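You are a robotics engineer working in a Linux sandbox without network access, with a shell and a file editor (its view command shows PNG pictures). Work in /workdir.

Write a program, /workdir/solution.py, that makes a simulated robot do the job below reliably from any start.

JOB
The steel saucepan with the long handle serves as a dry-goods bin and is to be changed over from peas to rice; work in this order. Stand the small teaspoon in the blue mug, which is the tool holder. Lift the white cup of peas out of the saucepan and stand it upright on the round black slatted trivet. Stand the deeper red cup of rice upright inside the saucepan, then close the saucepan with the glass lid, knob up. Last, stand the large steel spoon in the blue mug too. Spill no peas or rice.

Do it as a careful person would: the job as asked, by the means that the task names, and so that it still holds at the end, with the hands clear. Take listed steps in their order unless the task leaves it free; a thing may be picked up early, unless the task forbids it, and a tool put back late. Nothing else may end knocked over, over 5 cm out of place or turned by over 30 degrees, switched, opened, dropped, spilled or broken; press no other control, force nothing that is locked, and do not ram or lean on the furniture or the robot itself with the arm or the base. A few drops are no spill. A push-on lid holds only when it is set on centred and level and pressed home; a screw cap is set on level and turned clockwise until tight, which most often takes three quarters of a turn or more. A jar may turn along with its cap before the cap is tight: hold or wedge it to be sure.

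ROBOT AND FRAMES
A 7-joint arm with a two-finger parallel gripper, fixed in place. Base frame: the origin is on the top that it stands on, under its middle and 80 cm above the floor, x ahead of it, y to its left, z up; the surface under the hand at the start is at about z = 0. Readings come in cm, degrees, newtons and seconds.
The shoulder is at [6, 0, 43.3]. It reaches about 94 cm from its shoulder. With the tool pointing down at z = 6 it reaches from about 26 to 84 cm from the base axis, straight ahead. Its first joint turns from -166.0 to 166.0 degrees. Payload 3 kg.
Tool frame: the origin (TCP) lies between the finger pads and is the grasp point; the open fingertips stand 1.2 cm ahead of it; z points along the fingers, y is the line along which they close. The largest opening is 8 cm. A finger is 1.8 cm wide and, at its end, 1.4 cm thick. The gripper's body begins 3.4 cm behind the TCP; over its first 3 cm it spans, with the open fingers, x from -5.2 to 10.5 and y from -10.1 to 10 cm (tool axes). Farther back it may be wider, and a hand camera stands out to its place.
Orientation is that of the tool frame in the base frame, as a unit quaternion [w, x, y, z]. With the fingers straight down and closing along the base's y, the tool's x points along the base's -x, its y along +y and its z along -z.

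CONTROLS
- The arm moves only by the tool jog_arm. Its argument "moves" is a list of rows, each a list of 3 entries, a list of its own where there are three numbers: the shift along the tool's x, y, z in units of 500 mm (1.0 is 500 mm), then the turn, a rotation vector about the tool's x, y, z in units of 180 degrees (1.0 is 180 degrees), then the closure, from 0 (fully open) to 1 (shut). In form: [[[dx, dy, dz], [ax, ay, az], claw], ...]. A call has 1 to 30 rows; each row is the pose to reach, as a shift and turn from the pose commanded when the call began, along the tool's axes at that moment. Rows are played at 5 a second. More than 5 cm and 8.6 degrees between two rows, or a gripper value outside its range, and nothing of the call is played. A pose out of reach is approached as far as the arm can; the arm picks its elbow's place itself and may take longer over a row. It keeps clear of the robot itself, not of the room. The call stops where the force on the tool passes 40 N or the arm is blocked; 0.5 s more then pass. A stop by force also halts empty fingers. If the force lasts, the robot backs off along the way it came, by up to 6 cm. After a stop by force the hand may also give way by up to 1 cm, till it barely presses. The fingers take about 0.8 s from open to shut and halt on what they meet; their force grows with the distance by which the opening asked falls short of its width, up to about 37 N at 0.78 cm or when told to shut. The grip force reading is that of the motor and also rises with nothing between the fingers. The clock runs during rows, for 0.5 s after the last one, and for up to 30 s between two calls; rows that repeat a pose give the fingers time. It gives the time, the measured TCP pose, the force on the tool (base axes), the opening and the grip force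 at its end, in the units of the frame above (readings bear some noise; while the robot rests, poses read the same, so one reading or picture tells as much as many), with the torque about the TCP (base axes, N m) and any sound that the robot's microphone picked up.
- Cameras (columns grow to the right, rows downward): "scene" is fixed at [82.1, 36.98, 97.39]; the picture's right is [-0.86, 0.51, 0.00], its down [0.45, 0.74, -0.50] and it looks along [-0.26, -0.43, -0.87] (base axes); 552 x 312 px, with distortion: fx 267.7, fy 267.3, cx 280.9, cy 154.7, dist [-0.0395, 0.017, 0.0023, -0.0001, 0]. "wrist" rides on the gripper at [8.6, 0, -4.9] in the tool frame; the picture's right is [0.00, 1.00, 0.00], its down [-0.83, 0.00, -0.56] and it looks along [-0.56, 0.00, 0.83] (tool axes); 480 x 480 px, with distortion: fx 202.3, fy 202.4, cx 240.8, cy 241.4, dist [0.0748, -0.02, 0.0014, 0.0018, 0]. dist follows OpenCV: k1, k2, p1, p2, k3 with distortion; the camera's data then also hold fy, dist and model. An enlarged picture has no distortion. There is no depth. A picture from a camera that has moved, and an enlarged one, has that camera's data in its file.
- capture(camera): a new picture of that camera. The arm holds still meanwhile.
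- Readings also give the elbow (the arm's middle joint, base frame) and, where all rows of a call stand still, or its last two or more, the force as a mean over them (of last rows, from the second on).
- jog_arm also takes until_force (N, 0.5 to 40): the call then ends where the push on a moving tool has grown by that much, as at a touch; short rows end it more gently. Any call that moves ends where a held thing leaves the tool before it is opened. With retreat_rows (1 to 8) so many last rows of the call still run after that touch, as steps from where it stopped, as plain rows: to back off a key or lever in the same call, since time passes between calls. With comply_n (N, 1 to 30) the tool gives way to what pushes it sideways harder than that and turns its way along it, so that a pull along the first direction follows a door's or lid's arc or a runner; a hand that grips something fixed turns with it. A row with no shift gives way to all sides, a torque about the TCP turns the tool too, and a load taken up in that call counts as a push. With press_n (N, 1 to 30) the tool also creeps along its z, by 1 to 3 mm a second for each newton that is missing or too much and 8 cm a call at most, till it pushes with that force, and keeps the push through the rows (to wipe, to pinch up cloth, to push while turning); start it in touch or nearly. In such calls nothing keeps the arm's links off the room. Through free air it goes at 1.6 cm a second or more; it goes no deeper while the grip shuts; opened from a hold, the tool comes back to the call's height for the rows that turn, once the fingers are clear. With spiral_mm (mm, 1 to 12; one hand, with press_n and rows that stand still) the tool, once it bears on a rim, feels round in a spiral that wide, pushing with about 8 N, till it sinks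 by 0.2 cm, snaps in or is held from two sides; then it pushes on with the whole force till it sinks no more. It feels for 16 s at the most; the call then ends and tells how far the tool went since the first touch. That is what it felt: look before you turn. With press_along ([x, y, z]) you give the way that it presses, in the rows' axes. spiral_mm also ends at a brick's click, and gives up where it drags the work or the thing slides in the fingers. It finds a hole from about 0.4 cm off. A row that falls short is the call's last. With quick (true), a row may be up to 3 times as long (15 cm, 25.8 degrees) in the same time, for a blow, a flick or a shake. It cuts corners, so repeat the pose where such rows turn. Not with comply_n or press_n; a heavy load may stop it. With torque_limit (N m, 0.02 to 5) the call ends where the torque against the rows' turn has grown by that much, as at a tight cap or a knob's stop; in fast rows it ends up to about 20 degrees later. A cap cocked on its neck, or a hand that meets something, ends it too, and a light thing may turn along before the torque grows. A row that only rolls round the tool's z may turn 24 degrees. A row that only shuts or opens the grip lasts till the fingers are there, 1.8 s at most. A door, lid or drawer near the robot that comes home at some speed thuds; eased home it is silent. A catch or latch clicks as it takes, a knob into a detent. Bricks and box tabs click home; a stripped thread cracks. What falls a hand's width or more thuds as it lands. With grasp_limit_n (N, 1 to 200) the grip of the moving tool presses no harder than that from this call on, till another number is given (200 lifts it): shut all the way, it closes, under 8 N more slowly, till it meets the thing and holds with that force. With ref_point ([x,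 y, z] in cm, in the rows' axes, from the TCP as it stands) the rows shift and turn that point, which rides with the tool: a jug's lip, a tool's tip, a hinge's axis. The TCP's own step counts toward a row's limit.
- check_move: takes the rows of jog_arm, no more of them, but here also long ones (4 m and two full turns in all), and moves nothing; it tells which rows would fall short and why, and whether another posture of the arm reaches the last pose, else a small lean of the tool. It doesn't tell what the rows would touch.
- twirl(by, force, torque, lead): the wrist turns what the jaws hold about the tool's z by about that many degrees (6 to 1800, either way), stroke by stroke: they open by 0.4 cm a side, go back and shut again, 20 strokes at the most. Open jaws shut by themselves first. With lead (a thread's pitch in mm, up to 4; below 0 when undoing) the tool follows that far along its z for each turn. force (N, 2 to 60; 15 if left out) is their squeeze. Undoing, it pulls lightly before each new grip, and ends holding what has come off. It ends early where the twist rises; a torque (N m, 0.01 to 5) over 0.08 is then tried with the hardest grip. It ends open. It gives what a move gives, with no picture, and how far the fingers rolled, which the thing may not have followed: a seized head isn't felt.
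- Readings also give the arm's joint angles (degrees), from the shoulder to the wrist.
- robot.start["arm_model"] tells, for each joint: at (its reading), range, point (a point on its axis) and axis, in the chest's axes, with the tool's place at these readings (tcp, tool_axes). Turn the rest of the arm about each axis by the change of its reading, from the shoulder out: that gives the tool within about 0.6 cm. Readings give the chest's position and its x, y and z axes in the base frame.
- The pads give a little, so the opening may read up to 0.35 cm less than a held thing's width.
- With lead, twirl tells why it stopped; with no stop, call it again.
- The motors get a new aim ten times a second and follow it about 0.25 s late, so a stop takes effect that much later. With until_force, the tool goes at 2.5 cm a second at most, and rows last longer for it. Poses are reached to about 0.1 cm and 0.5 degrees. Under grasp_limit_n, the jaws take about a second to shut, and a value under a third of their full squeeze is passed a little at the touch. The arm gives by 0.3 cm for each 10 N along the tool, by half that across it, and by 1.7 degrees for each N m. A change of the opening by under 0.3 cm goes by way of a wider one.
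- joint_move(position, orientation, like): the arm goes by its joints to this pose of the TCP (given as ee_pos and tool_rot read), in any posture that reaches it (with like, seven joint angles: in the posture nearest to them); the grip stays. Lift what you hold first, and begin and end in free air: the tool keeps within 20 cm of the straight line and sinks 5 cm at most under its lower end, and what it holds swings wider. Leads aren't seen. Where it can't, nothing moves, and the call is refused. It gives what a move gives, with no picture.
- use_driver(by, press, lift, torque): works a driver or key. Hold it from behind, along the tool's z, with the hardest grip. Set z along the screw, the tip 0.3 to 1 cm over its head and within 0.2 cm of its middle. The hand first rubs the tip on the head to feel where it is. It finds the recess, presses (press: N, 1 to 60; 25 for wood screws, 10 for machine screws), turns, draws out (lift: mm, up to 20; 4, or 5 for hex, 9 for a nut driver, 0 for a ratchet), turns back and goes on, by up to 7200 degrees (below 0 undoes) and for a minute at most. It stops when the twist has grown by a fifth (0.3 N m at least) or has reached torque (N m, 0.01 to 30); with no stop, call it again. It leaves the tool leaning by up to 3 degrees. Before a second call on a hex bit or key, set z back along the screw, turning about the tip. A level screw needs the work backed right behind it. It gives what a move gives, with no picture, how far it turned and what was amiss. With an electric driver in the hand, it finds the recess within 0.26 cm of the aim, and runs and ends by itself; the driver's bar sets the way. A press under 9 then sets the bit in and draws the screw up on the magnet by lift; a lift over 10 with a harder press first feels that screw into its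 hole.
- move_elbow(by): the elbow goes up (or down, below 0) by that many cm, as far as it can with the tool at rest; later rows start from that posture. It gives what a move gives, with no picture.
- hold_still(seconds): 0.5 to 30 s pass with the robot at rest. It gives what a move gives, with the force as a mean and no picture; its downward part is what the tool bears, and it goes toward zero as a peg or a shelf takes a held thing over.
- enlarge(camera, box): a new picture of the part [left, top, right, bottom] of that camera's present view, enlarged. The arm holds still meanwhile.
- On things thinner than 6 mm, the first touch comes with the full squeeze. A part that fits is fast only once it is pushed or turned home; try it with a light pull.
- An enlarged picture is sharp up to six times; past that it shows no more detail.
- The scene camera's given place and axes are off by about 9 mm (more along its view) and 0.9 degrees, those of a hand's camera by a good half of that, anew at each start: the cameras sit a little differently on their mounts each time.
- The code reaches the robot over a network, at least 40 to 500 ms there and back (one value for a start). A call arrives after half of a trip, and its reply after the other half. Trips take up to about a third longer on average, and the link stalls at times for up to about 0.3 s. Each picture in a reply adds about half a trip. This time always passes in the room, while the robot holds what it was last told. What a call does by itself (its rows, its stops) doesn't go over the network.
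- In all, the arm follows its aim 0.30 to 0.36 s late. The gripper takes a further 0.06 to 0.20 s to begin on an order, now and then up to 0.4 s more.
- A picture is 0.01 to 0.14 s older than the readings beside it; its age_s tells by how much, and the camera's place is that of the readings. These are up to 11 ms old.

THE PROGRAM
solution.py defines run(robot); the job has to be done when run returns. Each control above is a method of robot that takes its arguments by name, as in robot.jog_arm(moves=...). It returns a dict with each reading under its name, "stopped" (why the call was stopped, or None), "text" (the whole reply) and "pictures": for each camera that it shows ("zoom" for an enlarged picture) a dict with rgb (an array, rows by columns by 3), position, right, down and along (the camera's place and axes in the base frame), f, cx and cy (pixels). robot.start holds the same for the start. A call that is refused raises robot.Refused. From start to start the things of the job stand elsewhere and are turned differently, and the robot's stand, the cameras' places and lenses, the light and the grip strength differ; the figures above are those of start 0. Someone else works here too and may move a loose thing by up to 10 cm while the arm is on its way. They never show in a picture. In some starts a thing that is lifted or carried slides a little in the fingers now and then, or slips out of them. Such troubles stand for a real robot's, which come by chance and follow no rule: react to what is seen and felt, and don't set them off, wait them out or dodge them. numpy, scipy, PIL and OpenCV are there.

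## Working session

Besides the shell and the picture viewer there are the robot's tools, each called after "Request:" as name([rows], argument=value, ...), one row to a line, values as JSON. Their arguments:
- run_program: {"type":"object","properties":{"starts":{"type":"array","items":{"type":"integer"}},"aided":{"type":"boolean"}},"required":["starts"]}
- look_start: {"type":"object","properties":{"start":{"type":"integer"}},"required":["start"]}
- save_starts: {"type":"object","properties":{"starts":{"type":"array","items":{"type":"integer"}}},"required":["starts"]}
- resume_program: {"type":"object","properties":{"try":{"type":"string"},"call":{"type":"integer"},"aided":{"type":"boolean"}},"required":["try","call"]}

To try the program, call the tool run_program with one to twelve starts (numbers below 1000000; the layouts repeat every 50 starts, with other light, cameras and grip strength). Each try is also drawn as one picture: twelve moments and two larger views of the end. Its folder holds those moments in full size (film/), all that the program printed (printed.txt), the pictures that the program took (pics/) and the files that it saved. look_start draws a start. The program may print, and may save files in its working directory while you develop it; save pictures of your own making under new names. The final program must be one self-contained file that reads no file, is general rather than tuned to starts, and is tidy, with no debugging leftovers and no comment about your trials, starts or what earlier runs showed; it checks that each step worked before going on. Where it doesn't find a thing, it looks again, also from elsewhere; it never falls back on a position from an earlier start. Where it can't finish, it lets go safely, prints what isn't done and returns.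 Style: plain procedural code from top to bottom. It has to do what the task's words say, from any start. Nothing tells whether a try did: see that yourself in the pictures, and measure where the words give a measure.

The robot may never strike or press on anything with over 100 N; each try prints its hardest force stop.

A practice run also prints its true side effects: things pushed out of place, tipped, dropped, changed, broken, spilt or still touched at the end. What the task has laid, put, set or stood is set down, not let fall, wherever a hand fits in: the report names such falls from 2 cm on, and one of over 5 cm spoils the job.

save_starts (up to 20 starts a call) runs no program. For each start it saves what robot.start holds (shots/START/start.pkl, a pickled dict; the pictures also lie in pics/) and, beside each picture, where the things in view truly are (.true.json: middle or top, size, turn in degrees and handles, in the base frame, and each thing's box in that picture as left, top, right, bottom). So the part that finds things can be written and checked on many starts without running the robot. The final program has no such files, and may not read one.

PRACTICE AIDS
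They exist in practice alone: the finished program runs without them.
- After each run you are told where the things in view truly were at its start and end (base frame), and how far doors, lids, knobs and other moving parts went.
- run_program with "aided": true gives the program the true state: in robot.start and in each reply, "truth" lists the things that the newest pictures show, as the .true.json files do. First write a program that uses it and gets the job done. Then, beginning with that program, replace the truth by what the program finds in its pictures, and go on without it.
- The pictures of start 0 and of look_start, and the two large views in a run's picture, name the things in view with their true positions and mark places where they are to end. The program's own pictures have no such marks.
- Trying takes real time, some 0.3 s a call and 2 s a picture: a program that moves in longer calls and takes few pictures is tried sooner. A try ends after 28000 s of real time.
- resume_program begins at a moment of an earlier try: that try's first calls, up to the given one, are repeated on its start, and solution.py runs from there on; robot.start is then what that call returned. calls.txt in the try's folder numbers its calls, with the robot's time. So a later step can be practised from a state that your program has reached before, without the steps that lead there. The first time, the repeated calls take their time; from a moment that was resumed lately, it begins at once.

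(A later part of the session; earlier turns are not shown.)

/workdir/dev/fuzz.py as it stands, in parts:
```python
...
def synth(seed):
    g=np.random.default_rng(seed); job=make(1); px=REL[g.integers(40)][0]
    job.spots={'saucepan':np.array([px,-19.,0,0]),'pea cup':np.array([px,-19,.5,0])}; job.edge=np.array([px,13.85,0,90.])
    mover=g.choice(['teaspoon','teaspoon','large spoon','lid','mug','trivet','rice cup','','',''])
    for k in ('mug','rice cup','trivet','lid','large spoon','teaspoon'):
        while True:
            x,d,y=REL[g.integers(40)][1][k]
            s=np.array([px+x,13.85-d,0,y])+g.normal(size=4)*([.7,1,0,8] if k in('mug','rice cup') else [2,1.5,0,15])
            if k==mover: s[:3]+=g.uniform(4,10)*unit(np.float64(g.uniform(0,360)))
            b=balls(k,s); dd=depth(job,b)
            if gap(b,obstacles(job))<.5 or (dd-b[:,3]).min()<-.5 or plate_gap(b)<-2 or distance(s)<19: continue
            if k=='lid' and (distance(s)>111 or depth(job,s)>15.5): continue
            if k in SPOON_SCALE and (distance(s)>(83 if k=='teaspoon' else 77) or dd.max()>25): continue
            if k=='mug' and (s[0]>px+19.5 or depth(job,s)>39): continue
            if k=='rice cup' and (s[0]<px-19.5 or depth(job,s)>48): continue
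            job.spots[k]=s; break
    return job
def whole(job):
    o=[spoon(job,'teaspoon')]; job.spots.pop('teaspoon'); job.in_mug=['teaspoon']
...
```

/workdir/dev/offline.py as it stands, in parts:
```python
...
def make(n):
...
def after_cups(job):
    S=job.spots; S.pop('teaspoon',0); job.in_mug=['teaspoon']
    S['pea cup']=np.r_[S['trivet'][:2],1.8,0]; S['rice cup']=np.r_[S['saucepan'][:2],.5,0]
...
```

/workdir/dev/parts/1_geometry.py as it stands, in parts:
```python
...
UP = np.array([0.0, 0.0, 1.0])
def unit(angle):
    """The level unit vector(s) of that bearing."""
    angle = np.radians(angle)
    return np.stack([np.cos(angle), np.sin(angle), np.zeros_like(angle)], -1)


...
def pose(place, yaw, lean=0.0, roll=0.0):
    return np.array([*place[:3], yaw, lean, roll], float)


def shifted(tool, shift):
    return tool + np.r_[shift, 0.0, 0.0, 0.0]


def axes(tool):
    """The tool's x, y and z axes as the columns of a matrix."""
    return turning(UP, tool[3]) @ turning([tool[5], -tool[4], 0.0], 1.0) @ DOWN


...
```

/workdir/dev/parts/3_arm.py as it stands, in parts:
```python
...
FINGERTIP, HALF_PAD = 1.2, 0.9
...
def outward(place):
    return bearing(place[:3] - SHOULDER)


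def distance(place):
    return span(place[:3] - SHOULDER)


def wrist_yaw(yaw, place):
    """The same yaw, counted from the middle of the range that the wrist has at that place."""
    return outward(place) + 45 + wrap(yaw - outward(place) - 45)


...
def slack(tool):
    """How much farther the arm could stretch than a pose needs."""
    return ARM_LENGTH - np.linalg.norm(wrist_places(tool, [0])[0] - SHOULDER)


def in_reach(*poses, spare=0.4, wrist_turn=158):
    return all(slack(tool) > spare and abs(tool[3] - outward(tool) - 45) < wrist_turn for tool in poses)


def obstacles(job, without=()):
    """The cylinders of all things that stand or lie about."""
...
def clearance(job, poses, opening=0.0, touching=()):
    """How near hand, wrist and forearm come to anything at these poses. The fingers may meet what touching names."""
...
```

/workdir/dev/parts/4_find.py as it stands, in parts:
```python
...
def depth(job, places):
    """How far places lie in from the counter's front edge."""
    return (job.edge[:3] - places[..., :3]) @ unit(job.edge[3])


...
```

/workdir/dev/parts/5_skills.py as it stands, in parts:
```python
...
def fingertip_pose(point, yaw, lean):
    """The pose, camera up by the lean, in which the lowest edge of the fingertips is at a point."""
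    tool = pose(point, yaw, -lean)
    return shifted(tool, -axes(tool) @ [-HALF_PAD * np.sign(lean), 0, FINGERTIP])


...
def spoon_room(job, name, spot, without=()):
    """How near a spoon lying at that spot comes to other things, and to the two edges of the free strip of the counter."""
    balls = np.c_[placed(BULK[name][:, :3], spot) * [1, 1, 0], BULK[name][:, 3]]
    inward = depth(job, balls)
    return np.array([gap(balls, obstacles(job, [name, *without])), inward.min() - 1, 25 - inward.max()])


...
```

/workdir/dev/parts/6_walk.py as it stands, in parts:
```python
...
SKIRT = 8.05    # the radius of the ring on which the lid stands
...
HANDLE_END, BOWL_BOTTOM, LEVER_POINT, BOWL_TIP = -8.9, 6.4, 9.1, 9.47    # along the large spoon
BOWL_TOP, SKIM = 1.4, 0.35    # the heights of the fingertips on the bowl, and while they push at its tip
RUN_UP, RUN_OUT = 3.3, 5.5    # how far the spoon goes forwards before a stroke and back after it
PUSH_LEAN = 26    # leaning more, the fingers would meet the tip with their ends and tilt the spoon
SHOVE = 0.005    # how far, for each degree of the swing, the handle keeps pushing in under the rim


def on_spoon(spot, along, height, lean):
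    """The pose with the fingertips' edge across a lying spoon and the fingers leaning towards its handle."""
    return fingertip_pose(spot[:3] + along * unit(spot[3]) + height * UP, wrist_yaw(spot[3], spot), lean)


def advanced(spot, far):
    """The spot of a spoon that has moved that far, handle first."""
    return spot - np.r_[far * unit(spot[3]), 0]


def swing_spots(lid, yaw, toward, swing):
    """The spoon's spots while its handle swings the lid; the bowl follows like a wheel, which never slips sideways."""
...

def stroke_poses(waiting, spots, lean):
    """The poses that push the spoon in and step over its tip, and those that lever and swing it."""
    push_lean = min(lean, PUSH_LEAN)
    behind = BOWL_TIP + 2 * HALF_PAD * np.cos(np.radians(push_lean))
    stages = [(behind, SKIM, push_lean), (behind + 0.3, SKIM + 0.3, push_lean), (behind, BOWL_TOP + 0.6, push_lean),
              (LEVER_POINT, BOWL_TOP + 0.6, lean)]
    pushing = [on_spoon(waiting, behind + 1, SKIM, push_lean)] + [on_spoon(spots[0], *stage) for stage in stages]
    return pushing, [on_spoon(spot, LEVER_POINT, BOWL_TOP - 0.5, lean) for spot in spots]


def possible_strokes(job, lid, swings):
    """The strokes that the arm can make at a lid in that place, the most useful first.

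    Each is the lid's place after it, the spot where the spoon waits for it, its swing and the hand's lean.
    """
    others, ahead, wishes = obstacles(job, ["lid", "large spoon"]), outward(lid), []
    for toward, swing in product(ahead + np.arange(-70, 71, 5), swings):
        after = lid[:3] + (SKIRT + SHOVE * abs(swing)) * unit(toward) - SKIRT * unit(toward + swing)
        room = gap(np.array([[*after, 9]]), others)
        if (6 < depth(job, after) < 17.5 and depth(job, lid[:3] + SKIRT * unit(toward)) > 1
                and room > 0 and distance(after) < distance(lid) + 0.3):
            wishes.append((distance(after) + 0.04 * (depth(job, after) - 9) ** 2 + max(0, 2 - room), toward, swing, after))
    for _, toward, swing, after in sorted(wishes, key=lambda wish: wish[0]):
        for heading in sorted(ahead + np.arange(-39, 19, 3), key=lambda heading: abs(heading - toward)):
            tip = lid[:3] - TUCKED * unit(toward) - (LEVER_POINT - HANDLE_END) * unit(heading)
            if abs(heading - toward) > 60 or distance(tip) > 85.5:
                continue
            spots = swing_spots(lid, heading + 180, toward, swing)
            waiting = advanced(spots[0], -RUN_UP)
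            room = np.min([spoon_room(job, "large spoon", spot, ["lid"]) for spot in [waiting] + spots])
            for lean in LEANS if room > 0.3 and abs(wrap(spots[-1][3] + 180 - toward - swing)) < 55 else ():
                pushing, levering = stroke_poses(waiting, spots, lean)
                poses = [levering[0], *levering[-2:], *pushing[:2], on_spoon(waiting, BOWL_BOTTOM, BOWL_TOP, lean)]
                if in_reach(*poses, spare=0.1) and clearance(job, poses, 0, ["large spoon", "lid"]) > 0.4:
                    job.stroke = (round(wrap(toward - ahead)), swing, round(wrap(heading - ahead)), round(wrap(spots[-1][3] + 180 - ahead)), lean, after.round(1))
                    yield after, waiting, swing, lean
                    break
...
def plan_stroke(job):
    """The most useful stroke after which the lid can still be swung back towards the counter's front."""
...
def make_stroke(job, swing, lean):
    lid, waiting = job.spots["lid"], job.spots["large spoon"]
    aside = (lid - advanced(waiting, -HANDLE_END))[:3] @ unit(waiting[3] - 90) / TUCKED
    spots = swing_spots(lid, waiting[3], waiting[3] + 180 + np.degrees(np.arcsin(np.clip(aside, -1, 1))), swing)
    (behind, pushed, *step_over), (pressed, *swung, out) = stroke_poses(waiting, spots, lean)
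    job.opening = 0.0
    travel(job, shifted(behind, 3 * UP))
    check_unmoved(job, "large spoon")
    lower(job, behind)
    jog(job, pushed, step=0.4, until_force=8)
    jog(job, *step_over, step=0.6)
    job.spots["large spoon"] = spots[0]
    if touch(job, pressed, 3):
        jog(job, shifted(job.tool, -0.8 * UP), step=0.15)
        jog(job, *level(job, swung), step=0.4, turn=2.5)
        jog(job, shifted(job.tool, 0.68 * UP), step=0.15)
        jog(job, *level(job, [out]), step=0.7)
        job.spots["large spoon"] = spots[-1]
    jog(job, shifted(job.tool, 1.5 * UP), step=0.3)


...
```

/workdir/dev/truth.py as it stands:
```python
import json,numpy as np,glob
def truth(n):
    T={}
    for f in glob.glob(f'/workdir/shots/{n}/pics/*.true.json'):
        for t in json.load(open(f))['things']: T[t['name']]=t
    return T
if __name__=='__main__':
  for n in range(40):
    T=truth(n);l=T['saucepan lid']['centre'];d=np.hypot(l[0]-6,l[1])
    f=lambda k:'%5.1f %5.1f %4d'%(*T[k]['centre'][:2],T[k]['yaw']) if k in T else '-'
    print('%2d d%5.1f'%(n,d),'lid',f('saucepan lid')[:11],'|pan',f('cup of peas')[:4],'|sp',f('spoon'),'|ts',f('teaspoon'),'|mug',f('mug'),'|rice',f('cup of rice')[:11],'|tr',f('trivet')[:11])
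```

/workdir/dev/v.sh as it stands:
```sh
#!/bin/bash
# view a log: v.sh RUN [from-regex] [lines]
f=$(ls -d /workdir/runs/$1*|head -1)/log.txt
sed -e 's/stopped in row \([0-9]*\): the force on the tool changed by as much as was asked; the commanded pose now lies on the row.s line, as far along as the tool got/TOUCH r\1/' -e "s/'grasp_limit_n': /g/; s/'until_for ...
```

```bash
cd /workdir; sed -i 's/        while True:/        for tries in range(3000):/' dev/fuzz.py; python3 - <<'E'
import re
s=open('/workdir/dev/fuzz.py').read()
s=s.replace("            job.spots[k]=s; break\n","            job.spots[k]=s; break\n        else: return synth(seed+10000)\n")
open('/workdir/dev/fuzz.py','w').write(s)
E
export OMP_NUM_THREADS=1; nohup timeout 1500 python3 dev/fuzz.py $(seq 150 499) > /tmp/f0.txt 2>&1 &
cd /workdir; python3 - <<'E'
import sys; sys.path.insert(0,'dev')
from offline import *
from scipy.optimize import brentq
job=make(2); after_cups(job); print({k:v.round(1).tolist() for k,v in job.spots.items()})
def tool_at(d,z,psi,lean,pt,roll=0):
    t=pose([6+d,0,z],180+psi,-lean,roll); return shifted(t,-axes(t)@pt)
for label,z,x in (('lever',.7,-.9),('push(low edge)',.35,-.9)):
  for y in (0,4.7):
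    for psi in ((0,) if y==0 else (-45,-30,-20,-10,0,10,20,30,45)):
        out=[]
        for lean in (18,26,34,40,45):
            best=max((brentq(lambda d:slack(tool_at(d,z,psi,lean,[x,s*y,1.2]))-.1,70,95),s) for s in (-1,1))
            t=tool_at(best[0],z,psi,lean,[x,best[1]*y,1.2])
            out.append('%.1f(%.1f)'%(best[0],clearance(job,[t],2*(y-.7) if y else 0,['large spoon','lid'])))
        print(label,y,psi,*out)
E
```

```text
{'pea cup': [45.6, 5.2, 1.8, 0.0], 'saucepan': [77.0, -19.0, 0.0, 0.0], 'rice cup': [77.0, -19.0, 0.5, 0.0], 'lid': [119.1, -0.5, 0.0, 0.0], 'trivet': [45.6, 5.2, 0.0, 0.0], 'mug': [92.4, -18.0, 0.0, -86.0], 'large spoon': [80.0, -6.5, 0.0, 2.0]}
lever 0 0 81.9(0.4) 83.5(0.5) 84.5(0.4) 84.9(0.3) 85.0(0.0)
lever 4.7 -45 84.0(0.0) 85.2(0.0) 86.2(0.6) 86.7(1.0) 87.0(0.9)
lever 4.7 -30 83.7(-0.5) 85.2(-0.7) 86.2(-0.1) 86.8(0.3) 87.1(0.5)
lever 4.7 -20 83.2(-0.5) 84.8(-1.2) 85.8(-1.2) 86.3(-1.2) 86.6(-1.2)
lever 4.7 -10 82.5(-0.5) 84.1(-1.2) 85.2(-1.2) 85.6(-1.2) 85.7(-1.2)
lever 4.7 0 81.7(2.7) 83.3(2.4) 84.4(1.8) 84.8(1.3) 84.9(0.9)
lever 4.7 10 82.5(2.9) 84.1(2.4) 85.2(1.8) 85.6(1.3) 85.7(0.9)
lever 4.7 20 83.2(2.9) 84.8(2.4) 85.8(1.8) 86.3(1.4) 86.6(0.9)
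lever 4.7 30 83.7(2.9) 85.2(2.4) 86.2(2.0) 86.8(1.5) 87.1(0.9)
lever 4.7 45 84.0(2.4) 85.2(1.6) 86.2(0.7) 86.7(0.3) 87.0(0.4)
push(low edge) 0 0 81.7(0.3) 83.3(0.4) 84.4(0.4) 84.8(0.2) 84.8(-0.1)
push(low edge) 4.7 -45 83.9(0.0) 85.1(0.0) 86.0(0.5) 86.6(0.9) 86.9(0.6)
push(low edge) 4.7 -30 83.5(-0.8) 85.0(-0.7) 86.1(-0.1) 86.6(0.2) 87.0(0.3)
push(low edge) 4.7 -20 83.1(-0.8) 84.6(-1.2) 85.7(-1.2) 86.2(-1.2) 86.4(-1.2)
push(low edge) 4.7 -10 82.4(-0.8) 84.0(-1.2) 85.0(-1.2) 85.5(-1.2) 85.5(-1.2)
push(low edge) 4.7 0 81.6(2.4) 83.2(-1.2) 84.2(1.4) 84.6(1.0) 84.7(0.5)
push(low edge) 4.7 10 82.4(2.5) 84.0(2.0) 85.0(1.4) 85.5(1.0) 85.5(0.5)
push(low edge) 4.7 20 83.1(2.5) 84.6(2.0) 85.7(1.4) 86.2(1.0) 86.4(0.6)
push(low edge) 4.7 30 83.5(2.5) 85.0(2.0) 86.1(1.6) 86.6(1.1) 87.0(0.6)
push(low edge) 4.7 45 83.9(2.1) 85.1(1.3) 86.0(0.5) 86.6(0.3) 86.9(0.3)
```

```bash
cd /workdir; cat dev/t_lid.py; cat dev/w.sh; dev/w.sh 064_start37 | head -30
```

```text
def run(robot):
    robot = _Spy(robot)
    job = SimpleNamespace(robot=robot, mount=np.zeros(6), spots={}, in_mug=[], held=None, load=None, opening=8.0)
    joints = robot.start["joint angles"]
    note(job, robot.start, joints[0] + joints[2] - joints[6])
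    try:
        carry_out(job, survey)
        carry_out(job, stand_spoon, "teaspoon")
        carry_out(job, fetch_lid)
    except Trouble as t: print(t)
#!/bin/bash
# strokes of a run: plan, then the truth of lid and spoon at each stage
for r in "$@"; do for d in /workdir/runs/$r*; do echo "== $d"; /workdir/dev/v.sh $(basename $d) read_survey 9000 600 | python3 -W ignore -c "
import sys,re,numpy as np
lid=sp=None;out='';on=False;plan='';seen={};drags=0
def st():
    end=np.array(sp[:2])-8.9*np.array([np.cos(np.radians(sp[2])),np.sin(np.radians(sp[2]))])
    return np.hypot(*(end-lid[:2]))
T=open('$d/log.txt').read()
m=re.search(r'saucepanlid\(\[([-\d.]+),([-\d.]+),[\d.]+\],[-\d.]+,(\d+)',T); lid=np.array(list(map(float,m.groups())))
m=re.search(r' spoon\(\[([-\d.]+),([-\d.]+),[\d.]+\],([-\d.]+),(\d+)',T); sp=list(map(float,m.groups()))
k=-1
for l in sys.stdin:
    l=l.strip()
    m=re.search(r'saucepanlid\(\[([-\d.]+),([-\d.]+),[\d.]+\],[-\d.]+,(\d+)',l)
    if m: lid=np.array(list(map(float,m.groups())))
    m=re.search(r' spoon\(\[([-\d.]+),([-\d.]+),[\d.]+\],([-\d.]+),(\d+)',l)
    if m: sp=list(map(float,m.groups()))
    m=re.search(r'search \(.(lid|large spoon).,\[([-\d.]*),([-\d.]*),[-\d.]*,([-\d.]*)\],([\d.]*)',l)
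    if m: seen[m.group(1)]=list(map(float,m.groups()[1:]))
    if 'touch<drag' in l: drags+=1
    if 'plan_stroke' in l:
        plan=re.sub(r'.*stroke ','',l).replace('array','').replace(',0. ]','').replace(' ','').replace(',([',' >').split(')')[0]
        if 'None' in l: print('  no stroke')
    if 'touch<make_stroke' in l:
        a,b=seen['lid'],seen['large spoon']
        out='dr%d err L%+.1f%+.1f S%+.1f%+.1f%+.0f %s | r%.2f %s'%(drags,a[0]-lid0[0],a[1]-lid0[1],b[0]-sp0[0],b[1]-sp0[1],(b[2]-sp0[2]+180)%360-180,plan,st(),'' if 'TOUCH' in l else 'NOTOUCH'); k=0; drags=0
    if 'lower<make_stroke' in l: lid0=lid; sp0=sp; k=-1
    if re.match(r'[0-9]* make_stroke<',l) and k>=0:
        k+=1
        if k<=2: out+=' t%d/%d r%.2f'%(lid[2],sp[3],st())+(' h%d'%(sp[2]%360-180) if k==2 else '')
        if k==4: out+=' => %.1f,%.1f d%.1f'%(lid[0],lid[1],np.hypot(lid[0]-6,lid[1])); print(out)
    if re.search('stroke|drag|watch',l) and re.search('stopped|OOR',l) or re.search(r'(mug|saucepan|cupof[a-z]*)\(',l) and re.search('stroke|drag|watch',l): print('   !'+re.sub(r'; the commanded.*?one','',l)[:200])
"; done; done
== /workdir/runs/064_start37
dr3 err L-0.1-0.1 S-0.1-0.1+1 (10,-15,-15,1,40 >116.9,2.,0.] | r8.93  t2/4 r8.91 t3/4 r9.01 h-1 => 116.7,1.8 d110.7
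   !219 drag<walk_lid {p4} [90.43,2.93,2.19] F [-1.1,-0.8,4.0] w 0.02 f19.2 OOR spoon([96.4,1.6,0.9],166.0,4)
dr1 err L-0.0-0.1 S-0.1-0.0-0 (20,-15,-15,1,40 >116.2,3.8,0.] | r8.85  t1/4 r8.76 t1/3 r8.93 h2 => 116.3,3.7 d110.4
dr1 err L-0.0-0.0 S-0.1-0.1+0 (-30,15,-6,-22,40 >115.6,1.6,0.] | r9.00  t0/2 r8.68 t3/5 r9.10 h-20 => 115.6,1.8 d109.6
dr1 err L-0.1-0.1 S-0.0-0.1+1 (25,-15,-18,-3,34 >114.9,3.8,0.] | r9.08  t0/3 r8.90 t2/4 r9.05 h-2 => 114.9,3.8 d109.0
dr1 err L-0.0-0.1 S-0.0-0.1+1 (-45,15,-3,-18,40 >113.7,2.,0.] | r8.84  t2/4 r8.77 t3/5 r9.02 h-14 => 113.7,2.3 d107.7
dr1 err L-0.0-0.0 S-0.2-0.1+1 (40,-15,-18,-6,34 >112.5,4.1,0.] | r9.02  t1/4 r9.08 t2/4 r9.05 h-5 => 112.6,4.0 d106.7
dr1 err L-0.0-0.0 S-0.1-0.0+0 (-55,21,3,-15,34 >110.7,1.7,0.] | r9.02  t2/4 r9.04 t3/5 r9.18 h-12 => 110.6,2.0 d104.6
dr1 err L+0.0-0.1 S-0.0-0.1+0 (-60,21,0,-18,25 >1.084e+02,-1.000e-01,0.000e+00] | r9.04  t0/3 r8.90 t2/4 r9.07 h-15 => 108.3,0.3 d102.3
dr1 err L-0.0-0.1 S-0.0-0.0+1 (35,-28,-24,2,25 >106.9,3.9,0.] | r8.79  t2/4 r8.79 t3/4 r8.83 h3 => 107.1,3.9 d101.2
dr1 err L-0.0-0.0 S-0.1-0.1+0 (-55,21,3,-15,25 >105.1,1.6,0.] | r9.06  t1/2 r9.06 t3/5 r9.01 h-13 => 105.2,1.8 d99.2
dr1 err L-0.0-0.1 S-0.0+0.0-0 (40,-21,-18,0,25 >103.7,4.4,0.] | r8.93  t0/2 r8.93 t3/5 r9.01 h3 => 103.9,4.4 d98.0
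dr1 err L-0.0-0.1 S+0.0+0.0-0 (45,-21,-15,3,25 >102.1,6.7,0.] | r8.94  t1/3 r8.95 t3/4 r9.00 h4 => 102.2,6.6 d96.4
dr1 err L+0.0-0.1 S-0.0-0.0+0 (-40,15,0,-15,25 >101.2,4.7,0.] | r8.95  t2/4 r8.95 t3/6 r8.83 h-8 => 101.4,5.3 d95.5
dr2 err L-0.0-0.1 S-0.2-0.0+1 (45,-21,-12,7,25 >99.6,7.6,0.] | r9.00  t3/5 r9.07 t3/5 r8.96 h11 => 99.8,7.6 d94.1
dr1 err L-0.1-0.1 S-0.1-0.1+0 (-35,15,0,-16,25 >99.,5.5,0.] | r9.07  t2/5 r9.13 t3/6 r8.93 h-9 => 98.9,5.7 d93.1
dr1 err L-0.1-0.0 S-0.1-0.1+1 (45,-15,-12,0,25 >97.5,7.3,0.] | r9.06  t2/4 r9.00 t3/5 r8.99 h3 => 97.6,7.2 d91.9
dr1 err L+0.0-0.1 S-0.0-0.1-0 (-40,15,0,-15,25 >96.7,5.3,0.] | r8.81  t2/4 r8.89 t3/5 r8.90 h-11 => 96.6,5.4 d90.8
dr1 err L+0.0-0.1 S-0.1-0.0+1 (45,-15,-9,4,25 >95.3,7.,0.] | r9.05  t2/4 r9.19 t3/5 r9.13 h7 => 95.4,7.1 d89.7
  no stroke
```

```bash
cd /workdir; cp -r dev/parts dev/parts_069; cat > /tmp/e.py <<'E'
import sys; sys.path.insert(0,'dev'); from ed import *
sub(W,'''SHOVE = 0.005 ''','''FAR_LID, ASKEW = 111.2, 26    # from that distance on, one finger of the open hand works, turned by that angle
SHOVE = 0.005 ''')
fn(W,'on_spoon','''
def on_spoon(spot, along, height, lean, far=False):
    """The pose with the fingertips' edge across a lying spoon and the fingers leaning towards its handle."""
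    tool = fingertip_pose(spot[:3] + along * unit(spot[3]) + height * UP, wrist_yaw(spot[3] + far * ASKEW, spot), lean)
    return shifted(tool, -4.7 * far * axes(tool)[:, 1])
''')
fn(W,'stroke_poses','''
def stroke_poses(waiting, spots, lean, far):
    """The poses that push the spoon in and step over its tip, and those that lever and swing it."""
    push_lean = min(lean, PUSH_LEAN)
    behind = BOWL_TIP + 2 * HALF_PAD * np.cos(np.radians(push_lean))
    stages = [(behind, SKIM, push_lean), (behind + 0.3, SKIM + 0.3, push_lean), (behind, BOWL_TOP + 0.6, push_lean),
              (LEVER_POINT, BOWL_TOP + 0.6, lean)]
    pushing = [on_spoon(waiting, behind + 1, SKIM, push_lean, far)] + [on_spoon(spots[0], *stage, far) for stage in stages]
    return pushing, [on_spoon(spot, LEVER_POINT, BOWL_TOP - 0.5, lean, far) for spot in spots]
''')
sub(W,'''    others, ahead, wishes = obstacles(job, ["lid", "large spoon"]), outward(lid), []
''','''    others, ahead, far, wishes = obstacles(job, ["lid", "large spoon"]), outward(lid), distance(lid) > FAR_LID, []
''')
sub(W,'distance(tip) > 85.5:','distance(tip) > 85.5 + 2 * far:')
sub(W,'waiting = advanced(spots[0], -RUN_UP)','waiting = advanced(spots[0], -RUN_UP - 1.7 * far)')
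sub(W,'''stroke_poses(waiting, spots, lean)
                poses = [levering[0], *levering[-2:], *pushing[:2], on_spoon(waiting, BOWL_BOTTOM, BOWL_TOP, lean)]
                if in_reach(*poses, spare=0.1) and clearance(job, poses, 0, ["large spoon", "lid"]) > 0.4:''','''stroke_poses(waiting, spots, lean, far)
                poses = [levering[0], *levering[-2:], *pushing[:2], on_spoon(waiting, BOWL_BOTTOM, BOWL_TOP, lean)]
                if in_reach(*poses, spare=0.1) and clearance(job, poses, 8 * far, ["large spoon", "lid"]) > 0.4:''')
sub(W,'''stroke_poses(waiting, spots, lean)
    job.opening = 0.0
''','''stroke_poses(waiting, spots, lean, far)
    job.opening = 8.0 * far
''')
sub(W,'''    lid, waiting = job.spots["lid"], job.spots["large spoon"]
''','''    lid, waiting, far = job.spots["lid"], job.spots["large spoon"], distance(job.spots["lid"]) > FAR_LID
''')
E
python3 /tmp/e.py; cat > /tmp/t.py <<'E'
import sys; sys.path.insert(0,'dev')
from t_strokes import *
job=make(2); after_cups(job)
t=on_spoon(np.array([95.,0,0,180]),9.1,.9,40,True); print(t, slack(t), slack(shifted(t,9.4*axes(t)[:,1])))
for k in range(7):
    p=plan_stroke(job); print(p and (job.stroke, round(distance(job.stroke[5]),2)))
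    if not p: break
    job.spots['lid']=np.r_[job.stroke[5],0]
E
python3 /tmp/t.py; wc -l /tmp/f0.txt; grep -E 'X|NO|LOOP|HIT|Error|\([^0-9]|A' /tmp/f0.txt
```

```text
[ 83.76603976   4.18842717   2.39776218 206.         -40.
   0.        ] 6.298156502039191 2.3707001935178624
None
2 /tmp/f0.txt
```

```bash
cd /workdir; cat /tmp/f0.txt; cat > /tmp/t.py <<'E'
import sys; sys.path.insert(0,'dev')
from t_strokes import *
job=make(2); after_cups(job); lid=job.spots['lid']; ahead=outward(lid)
for toward,swing,heading in ((15,-15,-6),(20,-15,-6),(20,-21,-6),(20,-21,0),(-15,15,6)):
    spots=swing_spots(lid,ahead+heading+180,ahead+toward,swing); waiting=advanced(spots[0],-5)
    after = lid[:3] + (SKIRT + SHOVE * abs(swing)) * unit(ahead+toward) - SKIRT * unit(ahead+toward + swing)
    print(toward,swing,heading,'after',distance(after).round(2),depth(job,after).round(1),'room',np.min([spoon_room(job, "large spoon", spot, ["lid"]) for spot in [waiting] + spots]).round(1))
    for lean in (34,40,45):
        pushing, levering = stroke_poses(waiting, spots, lean, True)
        poses = [levering[0], *levering[-2:], *pushing[:2], on_spoon(waiting, BOWL_BOTTOM, BOWL_TOP, lean)]
        print('  ',lean,[round(slack(p),2) for p in poses],[round(clearance(job,[p],8,['large spoon','lid']),1) for p in poses])
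E
python3 /tmp/t.py
```

```text
150 p-1 mug | ok | ok | 97 w7 ok | p-1 mug 16
151 p-1 mug | ok | ok | 95 w6 ok | sp-1 mug 14
152 Asp-1 mug | ok | ok | 110 w16 ok | p-1 mug 30
15 -15 -6 after 112.92 12.2 room 8.4
   34 [np.float64(-0.47), np.float64(0.23), np.float64(5.21), np.float64(5.63), np.float64(0.14), np.float64(0.61)] [np.float64(2.0), np.float64(0.8), np.float64(-0.0), np.float64(1.7), np.float64(2.0), np.float64(0.1)]
   40 [np.float64(-0.0), np.float64(0.75), np.float64(5.68), np.float64(5.63), np.float64(0.14), np.float64(1.0)] [np.float64(1.5), np.float64(0.2), np.float64(-1.5), np.float64(1.7), np.float64(2.0), np.float64(-0.1)]
   45 [np.float64(0.2), np.float64(1.07), np.float64(5.96), np.float64(5.63), np.float64(0.14), np.float64(1.08)] [np.float64(1.1), np.float64(0.0), np.float64(-2.5), np.float64(1.7), np.float64(2.0), np.float64(-0.3)]
20 -15 -6 after 112.74 12.3 room 7.6
   34 [np.float64(-0.67), np.float64(0.36), np.float64(5.33), np.float64(5.44), np.float64(-0.06), np.float64(0.39)] [np.float64(1.6), np.float64(0.8), np.float64(-0.7), np.float64(1.3), np.float64(2.0), np.float64(-0.5)]
   40 [np.float64(-0.19), np.float64(0.88), np.float64(5.8), np.float64(5.44), np.float64(-0.06), np.float64(0.78)] [np.float64(1.3), np.float64(0.2), np.float64(-1.6), np.float64(1.3), np.float64(2.0), np.float64(-0.7)]
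   45 [np.float64(0.02), np.float64(1.19), np.float64(6.08), np.float64(5.44), np.float64(-0.06), np.float64(0.86)] [np.float64(1.1), np.float64(0.0), np.float64(-2.6), np.float64(1.3), np.float64(2.0), np.float64(-0.9)]
20 -21 -6 after 112.75 11.4 room 7.3
   34 [np.float64(-0.67), np.float64(-0.16), np.float64(4.64), np.float64(5.44), np.float64(-0.06), np.float64(0.39)] [np.float64(1.6), np.float64(-0.1), np.float64(-0.2), np.float64(1.3), np.float64(2.0), np.float64(-0.5)]
   40 [np.float64(-0.19), np.float64(0.33), np.float64(5.08), np.float64(5.44), np.float64(-0.06), np.float64(0.78)] [np.float64(1.3), np.float64(-0.4), np.float64(-1.3), np.float64(1.3), np.float64(2.0), np.float64(-0.7)]
   45 [np.float64(0.02), np.float64(0.63), np.float64(5.34), np.float64(5.44), np.float64(-0.06), np.float64(0.86)] [np.float64(1.1), np.float64(-0.6), np.float64(-1.8), np.float64(1.3), np.float64(2.0), np.float64(-0.9)]
20 -21 0 after 112.75 11.4 room 5.1
   34 [np.float64(-0.34), np.float64(-1.1), np.float64(3.42), np.float64(5.84), np.float64(0.29), np.float64(0.46)] [np.float64(0.8), np.float64(-1.2), np.float64(-1.3), np.float64(-1.2), np.float64(1.1), np.float64(-1.2)]
   40 [np.float64(0.17), np.float64(-0.68), np.float64(3.78), np.float64(5.84), np.float64(0.29), np.float64(0.84)] [np.float64(0.2), np.float64(-1.2), np.float64(-2.4), np.float64(-1.2), np.float64(1.1), np.float64(-1.2)]
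   45 [np.float64(0.45), np.float64(-0.44), np.float64(3.97), np.float64(5.84), np.float64(0.29), np.float64(0.91)] [np.float64(0.0), np.float64(-1.3), np.float64(-3.2), np.float64(-1.2), np.float64(1.1), np.float64(-1.2)]
-15 15 6 after 112.92 16.5 room 8.6
   34 [np.float64(-0.09), np.float64(-0.49), np.float64(4.39), np.float64(6.09), np.float64(0.56), np.float64(0.61)] [np.float64(1.9), np.float64(2.0), np.float64(2.0), np.float64(1.1), np.float64(2.0), np.float64(0.2)]
   40 [np.float64(0.44), np.float64(-0.06), np.float64(4.73), np.float64(6.09), np.float64(0.56), np.float64(1.0)] [np.float64(1.7), np.float64(1.5), np.float64(1.6), np.float64(1.1), np.float64(2.0), np.float64(-0.3)]
   45 [np.float64(0.74), np.float64(0.07), np.float64(4.8), np.float64(6.09), np.float64(0.56), np.float64(1.08)] [np.float64(1.1), np.float64(1.1), np.float64(0.8), np.float64(1.1), np.float64(2.0), np.float64(-0.7)]
```

```bash
cd /workdir; wc -l dev/parts/*; cat /tmp/f0.txt | tail -30
```

```text
  124 dev/parts/1_geometry.py
  164 dev/parts/2_vision.py
  228 dev/parts/3_arm.py
  183 dev/parts/4_find.py
  412 dev/parts/5_skills.py
  148 dev/parts/6_walk.py
   81 dev/parts/7_run.py
 1340 total
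150 p-1 mug | ok | ok | 97 w7 ok | p-1 mug 16
151 p-1 mug | ok | ok | 95 w6 ok | sp-1 mug 14
152 Asp-1 mug | ok | ok | 110 w16 ok | p-1 mug 30
153 p-1 mug | ok | ok | 105 w11 ok | p-1 mug 18
154 p-1 mug | ok | ok | 90 d(1.8) ok | sp-1 mug 1
```

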